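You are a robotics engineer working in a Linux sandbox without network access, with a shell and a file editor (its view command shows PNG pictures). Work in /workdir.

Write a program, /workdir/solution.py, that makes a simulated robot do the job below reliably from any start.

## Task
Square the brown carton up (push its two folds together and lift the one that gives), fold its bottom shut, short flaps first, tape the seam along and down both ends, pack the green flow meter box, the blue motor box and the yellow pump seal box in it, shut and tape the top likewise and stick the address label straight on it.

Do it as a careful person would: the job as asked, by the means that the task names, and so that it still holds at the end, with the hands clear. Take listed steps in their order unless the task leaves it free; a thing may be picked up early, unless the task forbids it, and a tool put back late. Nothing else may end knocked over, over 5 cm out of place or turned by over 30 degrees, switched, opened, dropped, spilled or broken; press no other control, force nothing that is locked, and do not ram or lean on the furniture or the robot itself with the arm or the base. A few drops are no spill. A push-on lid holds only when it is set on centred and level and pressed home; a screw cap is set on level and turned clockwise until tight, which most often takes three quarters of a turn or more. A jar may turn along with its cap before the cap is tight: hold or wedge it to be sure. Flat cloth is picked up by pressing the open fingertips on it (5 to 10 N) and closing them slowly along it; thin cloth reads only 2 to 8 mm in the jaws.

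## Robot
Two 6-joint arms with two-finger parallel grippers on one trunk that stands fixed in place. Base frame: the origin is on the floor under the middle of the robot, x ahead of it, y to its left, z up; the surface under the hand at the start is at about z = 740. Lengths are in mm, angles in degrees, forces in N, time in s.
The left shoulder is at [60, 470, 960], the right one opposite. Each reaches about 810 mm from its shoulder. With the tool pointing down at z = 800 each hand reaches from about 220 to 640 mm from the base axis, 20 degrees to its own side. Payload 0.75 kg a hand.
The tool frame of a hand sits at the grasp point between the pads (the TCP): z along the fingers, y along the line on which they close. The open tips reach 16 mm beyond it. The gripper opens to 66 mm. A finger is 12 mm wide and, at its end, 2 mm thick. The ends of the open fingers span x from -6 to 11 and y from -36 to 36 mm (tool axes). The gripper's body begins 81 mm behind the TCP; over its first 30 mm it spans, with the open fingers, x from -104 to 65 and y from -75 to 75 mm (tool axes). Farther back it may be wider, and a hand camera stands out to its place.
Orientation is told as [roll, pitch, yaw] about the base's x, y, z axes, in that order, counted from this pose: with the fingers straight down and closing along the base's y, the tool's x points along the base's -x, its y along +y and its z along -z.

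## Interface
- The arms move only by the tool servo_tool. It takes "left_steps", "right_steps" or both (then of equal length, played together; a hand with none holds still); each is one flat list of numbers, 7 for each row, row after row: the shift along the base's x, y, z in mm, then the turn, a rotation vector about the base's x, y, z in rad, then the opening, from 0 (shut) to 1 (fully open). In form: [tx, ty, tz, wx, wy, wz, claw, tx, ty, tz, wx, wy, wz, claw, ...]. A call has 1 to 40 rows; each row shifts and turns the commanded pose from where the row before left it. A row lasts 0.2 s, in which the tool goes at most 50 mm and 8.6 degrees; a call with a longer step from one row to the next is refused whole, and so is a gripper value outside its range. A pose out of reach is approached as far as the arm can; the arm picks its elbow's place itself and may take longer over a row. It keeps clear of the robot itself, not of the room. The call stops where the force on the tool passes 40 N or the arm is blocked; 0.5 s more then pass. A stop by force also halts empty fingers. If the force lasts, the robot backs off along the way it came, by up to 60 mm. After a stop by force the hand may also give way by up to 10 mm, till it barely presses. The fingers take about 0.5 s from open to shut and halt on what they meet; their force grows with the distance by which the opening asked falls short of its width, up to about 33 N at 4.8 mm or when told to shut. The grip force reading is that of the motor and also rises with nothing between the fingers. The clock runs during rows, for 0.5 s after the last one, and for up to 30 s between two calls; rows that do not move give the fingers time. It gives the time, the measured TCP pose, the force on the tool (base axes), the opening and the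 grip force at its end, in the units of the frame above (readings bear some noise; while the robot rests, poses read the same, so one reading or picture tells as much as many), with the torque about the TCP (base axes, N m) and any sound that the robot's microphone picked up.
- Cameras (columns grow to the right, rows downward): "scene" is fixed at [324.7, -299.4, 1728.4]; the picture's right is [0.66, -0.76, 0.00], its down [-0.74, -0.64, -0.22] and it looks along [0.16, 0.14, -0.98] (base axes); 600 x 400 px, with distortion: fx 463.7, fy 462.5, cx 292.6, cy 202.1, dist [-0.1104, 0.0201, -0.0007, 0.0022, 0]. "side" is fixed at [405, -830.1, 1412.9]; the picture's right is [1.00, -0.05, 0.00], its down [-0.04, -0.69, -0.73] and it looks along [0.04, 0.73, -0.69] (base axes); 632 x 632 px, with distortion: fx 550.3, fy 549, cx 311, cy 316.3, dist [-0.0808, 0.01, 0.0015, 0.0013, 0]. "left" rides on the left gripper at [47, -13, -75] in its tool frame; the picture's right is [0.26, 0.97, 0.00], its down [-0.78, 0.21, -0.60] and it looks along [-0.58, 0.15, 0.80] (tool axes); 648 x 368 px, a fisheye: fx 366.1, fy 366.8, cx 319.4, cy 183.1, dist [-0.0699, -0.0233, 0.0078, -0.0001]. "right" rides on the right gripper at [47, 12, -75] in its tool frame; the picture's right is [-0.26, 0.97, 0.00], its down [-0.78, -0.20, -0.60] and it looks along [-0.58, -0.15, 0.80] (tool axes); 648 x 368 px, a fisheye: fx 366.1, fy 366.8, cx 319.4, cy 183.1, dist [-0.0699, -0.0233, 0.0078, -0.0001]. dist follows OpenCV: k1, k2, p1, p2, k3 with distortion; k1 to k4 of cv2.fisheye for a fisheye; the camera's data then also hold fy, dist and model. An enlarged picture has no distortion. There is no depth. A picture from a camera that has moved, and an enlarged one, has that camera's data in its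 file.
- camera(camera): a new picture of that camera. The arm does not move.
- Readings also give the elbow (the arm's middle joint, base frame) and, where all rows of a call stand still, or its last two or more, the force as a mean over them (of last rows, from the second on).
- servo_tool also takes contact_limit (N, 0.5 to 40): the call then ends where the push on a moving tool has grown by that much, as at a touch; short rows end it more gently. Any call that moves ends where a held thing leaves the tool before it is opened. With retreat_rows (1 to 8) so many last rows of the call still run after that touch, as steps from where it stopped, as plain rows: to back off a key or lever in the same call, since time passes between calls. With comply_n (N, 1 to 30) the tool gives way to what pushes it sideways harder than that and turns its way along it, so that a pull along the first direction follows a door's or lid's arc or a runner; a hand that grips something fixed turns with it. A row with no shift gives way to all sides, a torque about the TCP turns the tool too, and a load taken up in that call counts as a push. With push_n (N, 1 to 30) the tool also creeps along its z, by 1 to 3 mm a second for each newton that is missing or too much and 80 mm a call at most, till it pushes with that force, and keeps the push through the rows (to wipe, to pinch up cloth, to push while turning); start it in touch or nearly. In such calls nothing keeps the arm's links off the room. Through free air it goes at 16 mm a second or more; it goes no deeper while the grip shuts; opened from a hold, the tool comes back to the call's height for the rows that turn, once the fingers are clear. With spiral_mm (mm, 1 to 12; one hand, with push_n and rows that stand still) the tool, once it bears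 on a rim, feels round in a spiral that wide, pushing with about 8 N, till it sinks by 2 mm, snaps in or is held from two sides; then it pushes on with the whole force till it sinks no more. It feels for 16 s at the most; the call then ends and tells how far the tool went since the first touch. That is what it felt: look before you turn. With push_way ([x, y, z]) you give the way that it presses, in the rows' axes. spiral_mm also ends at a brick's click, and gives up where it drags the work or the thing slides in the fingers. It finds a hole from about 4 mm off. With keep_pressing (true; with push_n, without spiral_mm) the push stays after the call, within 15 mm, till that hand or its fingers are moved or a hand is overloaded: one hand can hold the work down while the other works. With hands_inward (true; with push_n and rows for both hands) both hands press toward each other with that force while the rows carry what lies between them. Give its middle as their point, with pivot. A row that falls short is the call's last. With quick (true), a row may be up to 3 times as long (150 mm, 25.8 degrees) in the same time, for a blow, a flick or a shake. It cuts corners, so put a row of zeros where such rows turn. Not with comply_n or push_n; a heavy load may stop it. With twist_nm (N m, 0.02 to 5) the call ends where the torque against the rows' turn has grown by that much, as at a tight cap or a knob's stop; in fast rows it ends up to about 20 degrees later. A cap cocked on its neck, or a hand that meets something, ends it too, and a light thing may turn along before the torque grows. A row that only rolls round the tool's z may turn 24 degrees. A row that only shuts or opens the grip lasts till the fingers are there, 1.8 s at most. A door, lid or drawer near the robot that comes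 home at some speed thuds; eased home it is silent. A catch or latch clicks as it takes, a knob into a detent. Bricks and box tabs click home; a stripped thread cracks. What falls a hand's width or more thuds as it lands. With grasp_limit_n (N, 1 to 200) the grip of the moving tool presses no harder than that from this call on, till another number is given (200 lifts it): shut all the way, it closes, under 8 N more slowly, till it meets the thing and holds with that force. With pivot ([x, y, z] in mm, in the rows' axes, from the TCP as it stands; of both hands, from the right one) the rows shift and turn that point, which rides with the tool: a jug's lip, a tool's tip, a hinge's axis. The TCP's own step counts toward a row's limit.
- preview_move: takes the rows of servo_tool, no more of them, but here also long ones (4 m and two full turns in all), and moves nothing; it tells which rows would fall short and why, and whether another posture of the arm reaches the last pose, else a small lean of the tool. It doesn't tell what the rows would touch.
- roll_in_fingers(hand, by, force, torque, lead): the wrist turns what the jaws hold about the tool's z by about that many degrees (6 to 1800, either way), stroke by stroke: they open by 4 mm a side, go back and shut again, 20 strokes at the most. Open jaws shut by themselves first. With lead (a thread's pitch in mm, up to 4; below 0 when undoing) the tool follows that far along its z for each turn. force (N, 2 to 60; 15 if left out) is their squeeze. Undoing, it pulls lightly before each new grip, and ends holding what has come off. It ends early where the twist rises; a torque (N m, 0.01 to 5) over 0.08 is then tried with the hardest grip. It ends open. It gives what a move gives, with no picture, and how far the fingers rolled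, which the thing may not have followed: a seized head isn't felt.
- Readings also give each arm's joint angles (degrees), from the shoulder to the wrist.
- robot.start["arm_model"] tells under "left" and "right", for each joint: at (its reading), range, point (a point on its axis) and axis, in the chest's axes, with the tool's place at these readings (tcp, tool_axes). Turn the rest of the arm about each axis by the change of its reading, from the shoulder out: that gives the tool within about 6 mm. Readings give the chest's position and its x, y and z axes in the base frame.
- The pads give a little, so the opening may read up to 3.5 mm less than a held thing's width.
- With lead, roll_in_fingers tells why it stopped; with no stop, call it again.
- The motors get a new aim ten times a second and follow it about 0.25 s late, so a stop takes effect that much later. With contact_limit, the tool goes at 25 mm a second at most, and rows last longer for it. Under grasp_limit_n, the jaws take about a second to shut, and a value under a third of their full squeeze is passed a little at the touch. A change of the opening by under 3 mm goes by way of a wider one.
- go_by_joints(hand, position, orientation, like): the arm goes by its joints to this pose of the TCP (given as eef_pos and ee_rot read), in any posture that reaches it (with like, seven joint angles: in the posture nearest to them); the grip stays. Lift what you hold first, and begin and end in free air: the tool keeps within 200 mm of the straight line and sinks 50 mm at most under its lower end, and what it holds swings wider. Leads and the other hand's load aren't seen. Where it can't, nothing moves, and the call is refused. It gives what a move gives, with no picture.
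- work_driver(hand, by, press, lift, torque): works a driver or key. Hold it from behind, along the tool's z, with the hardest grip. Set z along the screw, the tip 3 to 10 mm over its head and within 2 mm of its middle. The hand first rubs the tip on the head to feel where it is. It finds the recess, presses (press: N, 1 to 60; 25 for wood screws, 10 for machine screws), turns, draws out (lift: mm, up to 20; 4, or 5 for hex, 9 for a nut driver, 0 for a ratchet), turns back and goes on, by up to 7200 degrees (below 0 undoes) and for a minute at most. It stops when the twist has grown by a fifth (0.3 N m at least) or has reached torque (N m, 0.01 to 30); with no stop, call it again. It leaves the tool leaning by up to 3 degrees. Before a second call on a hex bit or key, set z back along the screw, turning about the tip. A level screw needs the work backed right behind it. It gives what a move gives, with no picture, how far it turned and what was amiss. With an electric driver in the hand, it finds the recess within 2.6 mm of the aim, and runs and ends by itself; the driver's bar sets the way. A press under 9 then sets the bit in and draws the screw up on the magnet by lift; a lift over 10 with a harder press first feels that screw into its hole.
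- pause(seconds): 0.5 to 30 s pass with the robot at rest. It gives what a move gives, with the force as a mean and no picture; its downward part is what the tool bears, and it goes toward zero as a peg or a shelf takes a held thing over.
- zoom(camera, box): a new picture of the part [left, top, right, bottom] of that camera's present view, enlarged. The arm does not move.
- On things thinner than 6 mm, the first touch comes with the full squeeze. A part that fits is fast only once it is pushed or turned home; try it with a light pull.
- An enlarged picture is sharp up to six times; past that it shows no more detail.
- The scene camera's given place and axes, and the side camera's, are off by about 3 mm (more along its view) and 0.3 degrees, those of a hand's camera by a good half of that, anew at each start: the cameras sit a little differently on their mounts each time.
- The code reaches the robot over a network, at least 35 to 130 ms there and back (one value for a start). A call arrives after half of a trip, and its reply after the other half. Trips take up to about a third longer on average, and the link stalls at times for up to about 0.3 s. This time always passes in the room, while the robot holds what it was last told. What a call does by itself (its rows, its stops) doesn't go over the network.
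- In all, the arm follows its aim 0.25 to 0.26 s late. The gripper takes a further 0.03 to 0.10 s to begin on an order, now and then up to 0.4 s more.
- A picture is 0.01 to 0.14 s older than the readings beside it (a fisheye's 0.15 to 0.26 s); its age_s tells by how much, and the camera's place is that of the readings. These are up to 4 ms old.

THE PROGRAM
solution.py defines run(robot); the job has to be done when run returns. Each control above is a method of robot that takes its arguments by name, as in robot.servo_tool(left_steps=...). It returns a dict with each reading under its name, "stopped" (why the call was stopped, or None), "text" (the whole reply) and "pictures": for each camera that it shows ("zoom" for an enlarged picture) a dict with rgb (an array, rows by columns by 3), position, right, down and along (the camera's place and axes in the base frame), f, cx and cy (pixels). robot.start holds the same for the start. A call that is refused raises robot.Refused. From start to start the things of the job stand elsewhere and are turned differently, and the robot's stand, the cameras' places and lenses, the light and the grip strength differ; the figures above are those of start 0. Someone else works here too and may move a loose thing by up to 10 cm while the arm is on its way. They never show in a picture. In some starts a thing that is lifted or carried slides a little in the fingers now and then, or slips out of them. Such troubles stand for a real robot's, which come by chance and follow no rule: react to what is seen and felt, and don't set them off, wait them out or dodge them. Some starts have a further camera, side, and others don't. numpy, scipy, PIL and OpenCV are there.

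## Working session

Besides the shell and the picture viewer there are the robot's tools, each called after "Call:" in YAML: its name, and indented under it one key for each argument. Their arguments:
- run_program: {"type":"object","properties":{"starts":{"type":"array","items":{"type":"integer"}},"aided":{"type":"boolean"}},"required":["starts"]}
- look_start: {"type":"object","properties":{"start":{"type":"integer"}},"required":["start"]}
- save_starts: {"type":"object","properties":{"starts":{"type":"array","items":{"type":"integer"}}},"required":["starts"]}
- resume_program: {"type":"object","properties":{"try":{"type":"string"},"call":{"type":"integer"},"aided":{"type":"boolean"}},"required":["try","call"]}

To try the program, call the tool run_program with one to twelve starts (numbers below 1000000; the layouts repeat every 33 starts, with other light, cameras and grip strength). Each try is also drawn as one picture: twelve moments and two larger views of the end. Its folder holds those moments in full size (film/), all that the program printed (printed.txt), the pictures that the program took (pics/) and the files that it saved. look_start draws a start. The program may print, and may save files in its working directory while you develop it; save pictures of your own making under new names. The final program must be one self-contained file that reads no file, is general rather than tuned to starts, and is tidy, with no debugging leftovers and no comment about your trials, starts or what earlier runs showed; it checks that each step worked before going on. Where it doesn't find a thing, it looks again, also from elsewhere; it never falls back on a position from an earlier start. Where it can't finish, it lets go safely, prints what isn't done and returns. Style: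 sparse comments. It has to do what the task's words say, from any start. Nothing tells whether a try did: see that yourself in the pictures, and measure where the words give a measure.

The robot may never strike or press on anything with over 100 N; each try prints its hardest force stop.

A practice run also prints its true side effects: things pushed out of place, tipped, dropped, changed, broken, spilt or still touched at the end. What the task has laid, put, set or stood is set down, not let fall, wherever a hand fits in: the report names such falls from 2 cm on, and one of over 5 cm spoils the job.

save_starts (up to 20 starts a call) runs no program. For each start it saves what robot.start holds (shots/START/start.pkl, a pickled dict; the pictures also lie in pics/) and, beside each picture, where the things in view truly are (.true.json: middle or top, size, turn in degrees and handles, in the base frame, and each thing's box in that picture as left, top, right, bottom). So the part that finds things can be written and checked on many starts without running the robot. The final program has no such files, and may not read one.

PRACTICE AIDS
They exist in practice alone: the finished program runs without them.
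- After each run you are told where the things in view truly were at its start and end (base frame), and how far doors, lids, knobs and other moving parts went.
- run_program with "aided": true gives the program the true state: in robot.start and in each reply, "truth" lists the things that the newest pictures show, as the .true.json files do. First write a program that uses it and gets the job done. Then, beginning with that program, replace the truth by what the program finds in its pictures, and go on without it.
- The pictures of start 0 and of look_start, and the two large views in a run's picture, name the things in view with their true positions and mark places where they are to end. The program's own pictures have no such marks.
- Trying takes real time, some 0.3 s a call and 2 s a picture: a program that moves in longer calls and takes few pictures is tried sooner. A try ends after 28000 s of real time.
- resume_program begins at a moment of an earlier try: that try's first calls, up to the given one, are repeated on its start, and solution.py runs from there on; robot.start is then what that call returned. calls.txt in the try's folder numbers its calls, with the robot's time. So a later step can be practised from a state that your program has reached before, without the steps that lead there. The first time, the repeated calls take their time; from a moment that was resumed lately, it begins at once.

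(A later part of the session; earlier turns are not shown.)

```bash
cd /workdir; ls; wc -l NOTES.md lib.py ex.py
```

```text
NOTES.md
__pycache__
dry.py
ex.py
exp_gun.py
exp_long.py
exp_overbend.py
exp_pop.py
fitk.py
lib.py
log.pkl
pics
py
runs
sh.py
shots
solution.py
st
start0
t1.py
tab.py
v
   54 NOTES.md
  221 lib.py
  139 ex.py
  414 total
```

```bash
cd /workdir; cat lib.py
```

```text
import numpy as np, cv2, json, pickle, os, time
from scipy.spatial.transform import Rotation as Rot
A=np.array
R0=np.diag([-1.,1,-1])
def unit(v): v=A(v,float); return v/np.linalg.norm(v)
def rot(axis,deg): return Rot.from_rotvec(unit(axis)*np.radians(deg)).as_matrix()
X,Y,Z=np.eye(3)
def rpy2R(r): return Rot.from_euler('xyz',r,degrees=True).as_matrix()@R0
def R2rpy(R): return Rot.from_matrix(R@R0.T).as_euler('xyz',degrees=True)
def rv(R): return Rot.from_matrix(R).as_rotvec()
def frame(z,y):
    z=unit(z); y=unit(A(y,float)-z*np.dot(y,z)); return np.column_stack([np.cross(y,z),y,z])
def down(yaw=0,tilt=0,roll=0):
    "tool down, leaning by tilt so that the tip points toward heading yaw; roll about the tool's own axis (as seen from above)"
    return rot(Z,yaw)@rot(Y,-tilt)@rot(Z,roll)@R0
SH={'left':A([60.,470,960]),'right':A([60.,-470,960])}
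L1,OFF,L2,L3=305.9,11.31,300.,199.7
def ik(h,p,R):
    "list of (q0,q1,q3,q4,q5,q6), right-handed about z-up waist"
    w=A(p)-L3*R[:,2]-SH[h]
    a=np.degrees(np.arctan2(w[1],w[0])); r=np.hypot(w[0],w[1]); d=np.linalg.norm(w)
    if d>L1+L2-.5: return []
    el=np.degrees(np.arctan2(r,w[2]))
    b=np.degrees(np.arccos(np.clip((L1*L1+d*d-L2*L2)/(2*L1*d),-1,1))); c=np.degrees(np.arccos(np.clip((L2*L2+d*d-L1*L1)/(2*L2*d),-1,1)))
    q1=el-b-OFF; fa=el+c; q3=fa-q1
    F=rot(Z,a)@rot(Y,fa)
    e=Rot.from_matrix(F.T@R).as_euler('ZYZ',degrees=True)
    s=1 if h=='right' else -1
    w180=lambda x:(x+180)%360-180
    return [A([s*a,q1,q3,s*e[0],e[1],s*e[2]]),A([s*a,q1,q3,s*w180(e[0]+180),-e[1],s*w180(e[2]+180)])]
def fk(h,q):
    s=1 if h=='right' else -1
    B=rot(Z,s*q[0]); e=SH[h]+B@rot(Y,q[1]+OFF)@Z*L1
    F=B@rot(Y,q[1]+q[2]); w=e+F@Z*L2
    R=F@rot(Z,s*q[3])@rot(Y,q[4])@rot(Z,s*q[5])
    return w+R@Z*L3,R,e,w
class Counter:
    def __init__(s,r): s.r=r; s.n=0
    def __getattr__(s,k):
        if k in('Refused','start'): return getattr(s.r,k)
        def f(**kw):
            s.n+=1; return getattr(s.r,k)(**kw)
        return f
def key(L): return A([L['t'],*L['left_eef_pos'],*L['right_eef_pos']])
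class Bot:
    def mark(s,name=''):
        s.last=s.r.pause(seconds=.5); s.keep(); print('MARK',name,s.r.n,'t',s.last['t'])
    def keep(s):
        if type(s.r.r).__name__=='Fake': return
        s.m['q']={h:s.q(h) for h in SH}
        cams={k:{**c,'rgb':np.zeros(c['rgb'].shape[:2]+(0,),np.uint8)} for k,c in s.cams.items()}
        pickle.dump((s.cmd,s.grip,cams,s.m,s.r.n),open('/workdir/st/'+'_'.join('%.1f'%x for x in key(s.last))+'.pkl','wb'))
    def __init__(s,robot):
        s.r=Counter(robot); s.last=robot.start; s.cams=robot.start['pictures']; s.m={}
        if s.last['t']>0:
            import glob
            best=None
            for f in glob.glob('/workdir/st/*.pkl'):
                k=A([float(x) for x in os.path.basename(f)[:-4].split('_')]); e=np.abs(k-key(s.last)).sum()
                if best is None or e<best[0]: best=(e,f)
            if best[0]>.01: print('state mismatch',best[0])
            s.cmd,s.grip,s.cams,s.m,s.r.n=pickle.load(open(best[1],'rb')); return
        s.cmd={h:s.pose(h) for h in SH}
        s.grip={h:(1. if s.last[h+'_width']>64 else 0.) for h in SH}
    def pose(s,h): return A(s.last[h+'_eef_pos'],float),rpy2R(s.last[h+'_ee_rot'])
    def q(s,h): return np.delete(A(s.last[h+'_joint angles']),2)
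    def show(s,h,tag='',q=False):
        L=s.last; p,R=s.pose(h); c=s.cmd[h]
        I=lambda v:' '.join('%.0f'%x for x in v)
        print(f"{tag} {h[0]} p {I(p)} e {I(p-c[0])} r {I(np.degrees(rv(R@c[1].T)))} F {I(L[h+'_force'])} w{L[h+'_width']:.0f}"+(f" q {I(s.q(h))}" if q else ''))
    def rows(s,h,way,n_list):
        p,R=s.cmd[h]; g=s.grip[h]; out=[]
        for (p1,R1,g1),n in zip(way,n_list):
            dp=(A(p1,float)-p)/n; dw=rv(R1@R.T)/n
            out+=[[*dp,*dw,g1]]*n; p,R=A(p1,float),R1
        return out
    def path(s,ways,v=150,w=35,**kw):
        "ways: {hand:[(p,R,g),...]} of equal length; None keeps"
        W={}
        for h,way in ways.items():
            p,R=s.cmd[h]; g=s.grip[h]; W[h]=[]
            for e in way:
                e=tuple(e)+(None,)*(3-len(e))
                p=p if e[0] is None else A(e[0],float); R=R if e[1] is None else e[1]; g=g if e[2] is None else e[2]
                W[h].append((p,R,g))
        for h in W:
            t=trace(h,[s.cmd[h]]+[w[:2] for w in W[h]],s.q(h))
            if t is None or (t<LIM[0]).any() or (t>LIM[1]).any():
                raise RuntimeError(f'unreachable {h} {[w[0].round() for w in W[h]]} {None if t is None else (t.min(0).round(),t.max(0).round())}')
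        N=[]
        for i in range(len(next(iter(W.values())))):
            n=1
            for h in W:
                a=W[h][i-1] if i else s.cmd[h]; b=W[h][i]
                n=max(n,np.linalg.norm(b[0]-a[0])/(v*.2),np.degrees(np.linalg.norm(rv(b[1]@a[1].T)))/(w*.2))
            N.append(int(np.ceil(n-1e-6)))
        rows={h:s.rows(h,W[h],N) for h in W}
        for k in range(0,sum(N),40):
            s.last=s.r.servo_tool(**{h+'_steps':[float(x) for r in rows[h][k:k+40] for x in r] for h in W},**kw)
            if s.last['stopped']:
                import re
                m=re.search(r'row (\d+)',s.last['stopped']); i=min(k+int(m.group(1))-1 if m else k,sum(N)-1)
                if 'as much as was asked' not in s.last['stopped']: print('STOP',s.last['stopped'])
                for h in W:
                    p,R=s.cmd[h]
                    for r in rows[h][:i]: p=p+r[:3]; R=Rot.from_rotvec(r[3:6]).as_matrix()@R
                    d=A(rows[h][i][:3]); s.grip[h]=rows[h][i][6]
                    if "row's line" in s.last['stopped'] and d@d>0: s.cmd[h]=(p+d*((s.pose(h)[0]-p)@d)/(d@d),R)
                    else: s.cmd[h]=s.pose(h)
                return False
        for h in W: s.cmd[h]=W[h][-1][:2]; s.grip[h]=W[h][-1][2]
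        with open('log.pkl','ab') as f:
            for h in W: pickle.dump((h,s.cmd[h],s.pose(h),s.q(h),s.last[h+'_force'],s.last.get(h+'_ft_torque'),s.grip[h]),f)
        s.keep()
        return True
    def track(s,want,off,gain=.8,lim=28,**kw):
        "one step toward measured poses; off keeps the learnt lag"
        ok=s.path({h:[(w[0]+off.setdefault(h,np.zeros(3)),*w[1:])] for h,w in want.items()},**kw)
        for h,w in want.items():
            o=off[h]+gain*(w[0]-s.pose(h)[0]); off[h]=o*min(1,lim/np.linalg.norm(o))
        return ok
    def go(s,h,p=None,R=None,g=None,**kw): return s.path({h:[(p,R,g)]},**kw)
    def by(s,h,d,**kw): return s.go(h,s.cmd[h][0]+A(d,float),**kw)
    def cam(s,c,name=None):
        r=s.r.camera(camera=c); s.pic_reply=r; P=r['pictures'][c]
        if name: save(P,name)
        return P
    def zoom(s,c,box,name=None):
        r=s.r.zoom(camera=c,box=[int(b) for b in box]); s.pic_reply=r; P=r['pictures']['zoom']
        if name: save(P,name)
        return P
    def zoom_at(s,c,p,rad,name=None):
        C=s.cams[c]; u=project(C,A([p],float))[0]; k=rad*C['f']/np.linalg.norm(A(p)-C['position']); H,W=C['rgb'].shape[:2]
        return s.zoom(c,[max(0,u[0]-k*W/H),max(0,u[1]-k),min(W,u[0]+k*W/H),min(H,u[1]+k)],name)
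def save(P,name):
    cv2.imwrite(name+'.png',P['rgb'][:,:,::-1]); pickle.dump(P,open(name+'.pkl','wb'))
def camR(C): return A([C['right'],C['down'],C['along']],float)
def project(C,P):
    q=(A(P,float)-C['position'])@camR(C).T
    x,y=q[...,0]/q[...,2],q[...,1]/q[...,2]; m=C.get('model')
    if m=='fisheye':
        r=np.hypot(q[...,0],q[...,1])+1e-9; t=np.arctan2(r,q[...,2]); k=C['dist']; t2=t*t
        td=t*(1+t2*(k[0]+t2*(k[1]+t2*(k[2]+t2*k[3])))); x,y=q[...,0]/r*td,q[...,1]/r*td
    elif m=='radial':
        k1,k2,p1,p2,k3=C['dist']; r2=x*x+y*y; d=1+r2*(k1+r2*(k2+r2*k3))
        x,y=x*d+2*p1*x*y+p2*(r2+2*x*x),y*d+p1*(r2+2*y*y)+2*p2*x*y
    return np.stack([C['cx']+C['f']*x,C['cy']+C.get('fy',C['f'])*y],-1)
def rays(C,uv):
    uv=A(uv,float).reshape(-1,1,2); K=A([[C['f'],0,C['cx']],[0,C.get('fy',C['f']),C['cy']],[0,0,1.]]); m=C.get('model')
    if m=='fisheye': n=cv2.fisheye.undistortPoints(uv,K,A(C['dist'],float))
    else: n=cv2.undistortPoints(uv,K,A(C['dist'],float) if m else None)
    n=n.reshape(-1,2); d=np.c_[n,np.ones(len(n))]@camR(C); return d/np.linalg.norm(d,axis=1)[:,None]
def onz(C,uv,z):
    d=rays(C,uv); return C['position']+d*((z-C['position'][2])/d[:,2])[:,None]
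def start_of(n): return pickle.load(open(f'/workdir/shots/{n}/start.pkl','rb'))
def sheet(files,out,cols=3,w=640,h=None):
    ims=[]
    for f in files:
        i=cv2.imread(f) if isinstance(f,str) else f
        s=w/i.shape[1] if h is None else min(w/i.shape[1],h/i.shape[0]); i=cv2.resize(i,None,fx=s,fy=s,interpolation=cv2.INTER_AREA)
        if isinstance(f,str): cv2.putText(i,os.path.basename(f)[:-4],(4,16),0,.5,(0,0,255),1)
        ims.append(i)
    rows=[]
    for k in range(0,len(ims),cols):
        r=ims[k:k+cols]; H=max(i.shape[0] for i in r); o=np.zeros((H,w*cols,3),np.uint8)
        for j,i in enumerate(r): o[:i.shape[0],j*w:j*w+min(w,i.shape[1])]=i[:,:w]
        rows.append(o)
    cv2.imwrite(out,np.vstack(rows))
np.set_printoptions(suppress=True,precision=2,linewidth=200)
def ortho(C,o,ex,ey,xr,yr,s=1.,grid=0):
    "picture of the plane o+x*ex+y*ey; x to the right, y up"
    xs=np.arange(xr[0],xr[1],1/s); ys=np.arange(yr[1],yr[0],-1/s)
    P=A(o,float)+xs[None,:,None]*A(ex,float)+ys[:,None,None]*A(ey,float)
    u=project(C,P).astype(np.float32); im=cv2.remap(C['rgb'],u[...,0],u[...,1],cv2.INTER_LINEAR)[:,:,::-1].copy()
    if grid:
        for x in range(int(np.ceil(xr[0]/grid))*grid,int(xr[1]),grid):
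            cv2.putText(im,str(x),(int((x-xr[0])*s)+2,10),0,.35,(255,255,0),1)
            for y in range(int(np.ceil(yr[0]/grid))*grid,int(yr[1]),grid):
                cv2.circle(im,(int((x-xr[0])*s),int((yr[1]-y)*s)),1,(255,255,0),-1)
                cv2.putText(im,str(y),(0,int((yr[1]-y)*s)+3),0,.35,(255,255,0),1)
    return im
def load(f): return pickle.load(open(f,'rb'))
def truth(r): return {t['name'].replace('brown carton ','').replace('brown carton','C'):t for t in r.get('truth',[])}
def tshow(r,tag=''):
    T=truth(r); o=[]
    if 'C' in T: c=T['C']; o.append(f"C{[int(x) for x in c['centre']]} y{c['yaw']:.0f} t{c['tilt']}")
    for k in sorted(T):
        if "now" in T[k] and (abs(T[k]["now"])>1 and k not in("back wall",) or k=="left wall"): o.append(''.join(w[0] for w in k.split())+f"={T[k]['now']:.0f}")
    print('   T',tag,' '.join(o))
def gun_pose(r):
    t=truth(r).get('red tape gun')
    return None if t is None else (A(t['centre']),t['yaw'],t['tilt'],A(t['handles'][0]))
LIM=A([[-175,-104,2,-175,-105,-175],[175,70,178,175,126,175.]])
def trace(h,poses,q=None,step=20,astep=5):
    "joint path through poses (nearest branch); None where out of reach"
    out=[]
    for (p0,Ra),(p1,Rb) in zip(poses[:-1],poses[1:]):
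        w=rv(Rb@Ra.T); n=int(max(1,np.linalg.norm(A(p1)-p0)/step,np.degrees(np.linalg.norm(w))/astep))
        for t in np.linspace(0,1,n+1):
            S=ik(h,A(p0)+(A(p1)-p0)*t,Rot.from_rotvec(w*t).as_matrix()@Ra)
            if not S: return None
            if q is not None:
                for s in S: s[[3,5]]+=360*np.round((q[[3,5]]-s[[3,5]])/360)
                S.sort(key=lambda s:np.abs(s-q).sum())
            q=S[0]; out.append(q)
    return A(out)
def gunG(head,lam):
    u=rot(Z,head)@X; l=np.radians(lam); xg=-Z*np.cos(l)-u*np.sin(l); yg=-u*np.cos(l)+Z*np.sin(l); return np.column_stack([xg,yg,np.cross(xg,yg)])
def _goj(s,h,p,R,q):
    s.last=s.r.go_by_joints(hand=h,position=[float(x) for x in p],orientation=[float(x) for x in R2rpy(R)],like=[float(x) for x in np.insert(q,2,0)])
    s.cmd[h]=(A(p,float),R)
    if s.last['stopped']: print('STOP',s.last['stopped']); s.cmd[h]=s.pose(h)
Bot.goj=_goj
KJ=A([70.,250,180,28,45,6.5])
def push(h,p,R,F,g=None):
    "pose to command so that the soft arm rests at p, R while it exerts F"
    S=ik(h,p,R)
    if not S: raise RuntimeError(f'unreachable {h} {p.round()}')
    q=S[0]; p0,Rq=fk(h,q)[:2]; J=A([fk(h,q+d)[0]-p0 for d in np.eye(6)*.01])/np.radians(.01)/1000
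    p1,R1=fk(h,q+np.degrees(J@A(F,float)/KJ))[:2]
    return p+p1-p0,R1@Rq.T@R,g
```

```bash
cd /workdir; cat ex.py
```

```text
import sys; sys.path.insert(0,'/workdir')
from lib import *
def tr(b): return truth(b.last)
def box(b):
    T=tr(b)
    a,c=A(T['C']['centre']),A(T['back wall']['centre']); l,r=A(T['left wall']['centre']),A(T['right wall']['centre'])
    u=unit((l-r)*[1,1,0]); v=unit((a-c)*[1,1,0]); return (a+c)/2,u*np.sign(u[0]),v*np.sign(v[1])
def bshow(b,tag):
    c,u,v=box(b); T=tr(b)
    o=' '.join(''.join(w[0] for w in k.split())+'=%.0f'%T[k]['now'] for k in sorted(T) if 'flap' in k and abs(T[k]['now'])>1.5)
    print(f"  [{tag}] c {c.round()} u {np.degrees(np.arctan2(u[1],u[0])):.0f} v {np.degrees(np.arctan2(v[1],v[0]))-90:.0f} {o}")
def head(v): return np.degrees(np.arctan2(v[1],v[0]))
def crease(b,h,hinge,e,move=np.zeros(3),side=25,top=62):
    k=np.cross(Z,e); t=k*np.sign(k[1]); Rb=down(head(t),side)
    def at(th,r=70): Q=rot(k,th); return hinge+Q@Z*r,Q@Rb
    p,R=at(0)
    b.path({h:[(p-R[:,2]*50,R,.8),(p,)]},v=150); b.go(h,g=0.); bshow(b,'pinched')
    hinge=hinge+Z*3+move
    b.path({h:[at(0),at(20),at(40),at(top)]},v=80,w=40); bshow(b,'bent'); b.show(h)
    b.path({h:[at(45),at(30)]},v=80,w=40); bshow(b,'back')
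    p,R=at(30)
    b.path({h:[(p,R,.4),(p,R,.4),(p-R[:,2]*45,R,.6)]},v=100); bshow(b,'free')
def tuck(b,h,hinge,e,squeeze,depth=25):
    k=np.cross(Z,e); t=k*np.sign(k[1]); R=down(head(t),12); o=hinge+t*10-R[:,2]*16
    b.path({h:[(o+e*8+Z*90,R,.6),(o+e*8+Z*60,)]},v=150)
    b.go(h,o+e*8+Z*20,v=60); bshow(b,'half'); b.show(h)
    b.go(h,o+e*8-Z*depth,v=60); bshow(b,'down'); b.show(h)
    if squeeze:
        b.path({h:[(o+e*4-Z*depth,R,.4),(o-Z*depth,R,.2),(None,None,0.)]},v=30); bshow(b,'squeezed'); b.show(h)
        b.path({h:[(o+e*4-Z*depth,R,.3),(o+e*8-Z*depth,R,.6)]},v=30)
    b.go(h,o+e*8+Z*110,v=120); bshow(b,'rest')
def ramp(b,h,hinge,e,t0=28,depth=22,log=True):
    k=np.cross(Z,e); t=k*np.sign(k[1]); R=down(head(t),12); o=hinge+t*10
    def at(x,z,tl): Q=rot(k,tl)@R; return o+e*x+Z*z-Q[:,2]*16,Q
    b.path({h:[(*at(-20,115,t0),0.),at(-20,78,t0)]},v=150)
    for x,z,tl in ((-12,64,t0),(5,48,t0),(28,26,t0),(40,5,15),(40,-depth,0)):
        b.go(h,*at(x,z,tl),v=50); bshow(b,f'{x},{z}'); b.show(h)
    b.go(h,*at(35,110,0),v=120); bshow(b,'rest')
def onflap(hinge,e,th,r,R,gap=4):
    a=np.radians(th); return hinge+r*(e*np.sin(a)+Z*np.cos(a))+gap*(Z*np.sin(a)-e*np.cos(a))-16*R[:,2],R
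def finger(tip,R,w,e):
    "pose that puts the outer corner of the finger on the side e at tip"
    y=R[:,1]*np.sign(R[:,1]@e); return tip-16*R[:,2]-y*(w/2+2),R,w/66
def shortway(c,u,th,gap=2,up=0,zh=47.2):
    v=np.cross(Z,u); out={}; a=np.radians(th); r=64-th/12; w=np.clip(th-30,0,60)
    for h,e,s,lean in (('left',u,-1,np.interp(th,[0,90,120],[25,22,12])),('right',-u,1,np.interp(th,[0,60],[-8,0]))):
        R=rot(np.cross(e,Z),lean)@down(head(v*s),12)
        tip=c-e*105+Z*(zh+up)+v*s*8+r*(e*np.sin(a)+Z*np.cos(a))+gap*(Z*np.sin(a)-e*np.cos(a))
        out[h]=finger(tip,R,w,e)
    return out
def shortway(c,u,th,gap=3,up=0,r=None,ff=17):
    v=np.cross(Z,u); out={}; a=np.radians(th); r=r or np.interp(th,[0,90,140],[64,56,38])
    for h,e,s,lean in (('left',u,-1,np.interp(th,[0,90,120],[25,25,15])),('right',-u,1,np.interp(th,[0,60,110],[-5,5,15]))):
        R=rot(np.cross(e,Z),lean)@down(head(v*s),14)
        tip=c-e*105+Z*(47.2+up)+v*s*12+r*(e*np.sin(a)+Z*np.cos(a))+gap*(Z*np.sin(a)-e*np.cos(a))+e*ff*np.cos(a)*min(1,th/20)
        out[h]=(tip-16*R[:,2],R,0.)
    return out
def longway(c,u,th,gap=3,up=0,ff=20):
    v=np.cross(Z,u); out={}; a=np.radians(th); r=np.interp(th,[0,90],[64,52])
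    for h,e,hd in (('left',-v,-80),('right',v,60)):
        R=down(hd,45)
        tip=c-e*80+Z*(50.5+up)+r*(e*np.sin(a)+Z*np.cos(a))+gap*(Z*np.sin(a)-e*np.cos(a))+e*ff*np.cos(a)*min(1,th/20)
        out[h]=(tip-16*R[:,2],R,0.)
    return out
def seq(*ds): return {h:[d[h] for d in ds] for h in ds[0]}
def longway(c,u,th,gap=3,up=0,f=6.5):
    v=np.cross(Z,u); out={}; a=np.radians(th); r=np.interp(th,[0,90],[62,52])
    for h,e,hd in (('left',-v,-80),('right',v,60)):
        R=down(hd,45); n=e*np.cos(a)-Z*np.sin(a)
        tip=c-e*80+Z*(50.5+up)+r*(e*np.sin(a)+Z*np.cos(a))-gap*n
        out[h]=push(h,tip-16*R[:,2],R,n*f*min(1,th/20),0.)
    return out
def cradle(c,u,x,z,tilt,F=0):
    v=np.cross(Z,u); R=rot(u,tilt)@down(head(u),0)
    tip=c-v*(80-x)+Z*(50.5+z); y=R[:,1]*np.sign(R[:,1]@v)
    return push('right',tip-16*R[:,2]-y*33,R,A(F)*np.ones(3),1.)
def leftflap(c,u,th,r,gap=3,up=0,f=6.5,g=0.,du=0):
    v=np.cross(Z,u); a=np.radians(th); e=-v; R=down(-75,48); n=e*np.cos(a)-Z*np.sin(a)
    tip=c-e*80+Z*(50.5+up)+r*(e*np.sin(a)+Z*np.cos(a))-gap*n+u*du
    return push('left',tip-16*R[:,2],R,n*f,g)
def holdshort(c,u,z,off=-25,tilt=10):
    v=np.cross(Z,u); R=down(head(v),tilt)
    return c+v*off+Z*(50.5+z)-16*R[:,2],R,1.
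def edge(c,u,th,Fh,Fv,up=0,hd=-88,d=24,du=-10):
    v=np.cross(Z,u); a=np.radians(th); R=down(hd,np.interp(th,[0,30,90],[86,82,62]))
    d=np.interp(th,[0,60,90],[d,d*.7,-10])
    pt=c+v*(80-81.5*np.sin(a))+Z*(50.5+81.5*np.cos(a)+3.5*np.sin(a)+up)+u*du
    tip=pt+R[:,2]*d-R[:,0]*(6+.325*max(d,0))
    return push('left',tip-16*R[:,2],R,-v*Fh-Z*Fv,0.)
def edge(c,u,th,Fh,Fv,up=0,h='left',du=-15):
    v=np.cross(Z,u)*(1 if h=='left' else -1); a=np.radians(th); T=[0,30,50,65,80,90]
    hd=head(-v)+(np.interp(th,[30,90],[30,55]) if h=='left' else np.interp(th,[30,90],[30,5]))
    R=down(hd,np.interp(th,T,[86,80,68,55,48,45])); d=np.interp(th,T,[24,20,10,-8,-18,-24])
    r=81.5+min(d,0); d=max(d,0)
    pt=c+v*(80-r*np.sin(a))+Z*(50.5+r*np.cos(a)+3.5*np.sin(a)+up)+u*du
    tip=pt+R[:,2]*d-R[:,0]*(6+.325*d)
    return push(h,tip-16*R[:,2],R,-v*Fh-Z*Fv,0.)
def both(c,u,du,F,up=0,g=1.,off=0,lean=0,tilt=42):
    v=np.cross(Z,u); R=down(head(-v)+55,tilt); R=rot(rot(Z,head(-v)+55)@X,lean)@R
    return push('left',c+u*du+v*off+Z*(54+4+up)-16*R[:,2],R,-Z*F,g)
def face(c,u,th,Fh=0,Fv=0,gap=0,up=0,h='left',du=-25,r=62):
    v=np.cross(Z,u)*(1 if h=='left' else -1); a=np.radians(th)
    R=down(-72,45) if h=='left' else down(60,36)
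    n=v*np.cos(a)+Z*np.sin(a)
    tip=c+v*(80-r*np.sin(a))+Z*(50.5+r*np.cos(a)+up)+u*du+n*(3.5+4+gap)
    return push(h,tip-16*R[:,2],R,-v*Fh-Z*Fv,0.)
def edge(c,u,th,Fh,Fv,up=0,h='left',du=-20,d=28,back=0):
    v=np.cross(Z,u)*(1 if h=='left' else -1); a=np.radians(th)
    R=down(head(-v)+30,np.interp(th,[0,45],[98,88]))
    pt=c+v*(80+back-81.5*np.sin(a))+Z*(50.5+81.5*np.cos(a)+3.5*np.sin(a)+up)+u*du
    tip=pt+R[:,2]*d-R[:,0]*(6+.325*d)
    return push(h,tip-16*R[:,2],R,-v*Fh-Z*Fv,0.)
def jway(h,q0,q1,step=6):
    n=int(np.abs(A(q1)-q0).max()/step)+1
    return [fk(h,q0+(A(q1)-q0)*t)[:2] for t in np.linspace(0,1,n+1)[1:]]
RT=rot(Z,180)@R0; PT=A([-45,-17,-2.])
def roller(c,u,x,z,lam,F=(0,0),side=0):
    G=gunG(head(u)+180,lam); v=np.cross(Z,u); r=c+u*x+Z*(54+z)+v*side
    return r+G@(PT-[141.5,-50.5,0]),G@RT
def rollnow(b,c,u):
    p,R=b.pose('right'); G=R@RT.T; r=p-G@(PT-[141.5,-50.5,0])-c; v=np.cross(Z,u)
    return A([r@u,r@v,r[2]-54,np.degrees(np.arctan2(G[:,0]@u,-G[2,0])),np.degrees(np.arcsin(G[2,2]))]).round()
def box(b):
    T=tr(b)
    if 'C' in T and 'back wall' in T:
        a,c=A(T['C']['centre']),A(T['back wall']['centre']); u=rot(Z,T['C']['yaw'])@X; v=unit((a-c)*[1,1,0])
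        b.m['box']=(a+c)/2,u*np.sign(u[0]),v*np.sign(v[1])
    elif 'C' in T and 'box' in b.m:
        a=A(T['C']['centre']); u=rot(Z,T['C']['yaw'])@X; u=u*np.sign(u[0]); v=np.cross(Z,u)
        b.m['box']=a-v*81.7*np.sign((a-b.m['box'][0])@v),u,v
    return b.m['box']
def rolltrue(b,c,u):
    t=tr(b).get('red tape gun')
    if not t: return None
    v=np.cross(Z,u); d=A(t['centre'])-A(t['handles'][0]); lam=np.arctan2(d@u,-d[2])-np.arctan2(17,93); tl=np.arcsin(d@v/94.5)
    G=rot(u,np.degrees(tl))@gunG(head(u)+180,np.degrees(lam)); r=A(t['centre'])+G@[141.5,-50.5,0]-c
    return A([r@u,r@v,r[2]-54,np.degrees(lam),np.degrees(tl)]).round()
def heard(b):
    t=b.last['text']; return t[t.find('heard'):].split('\n')[0] if 'heard' in t else ''
```

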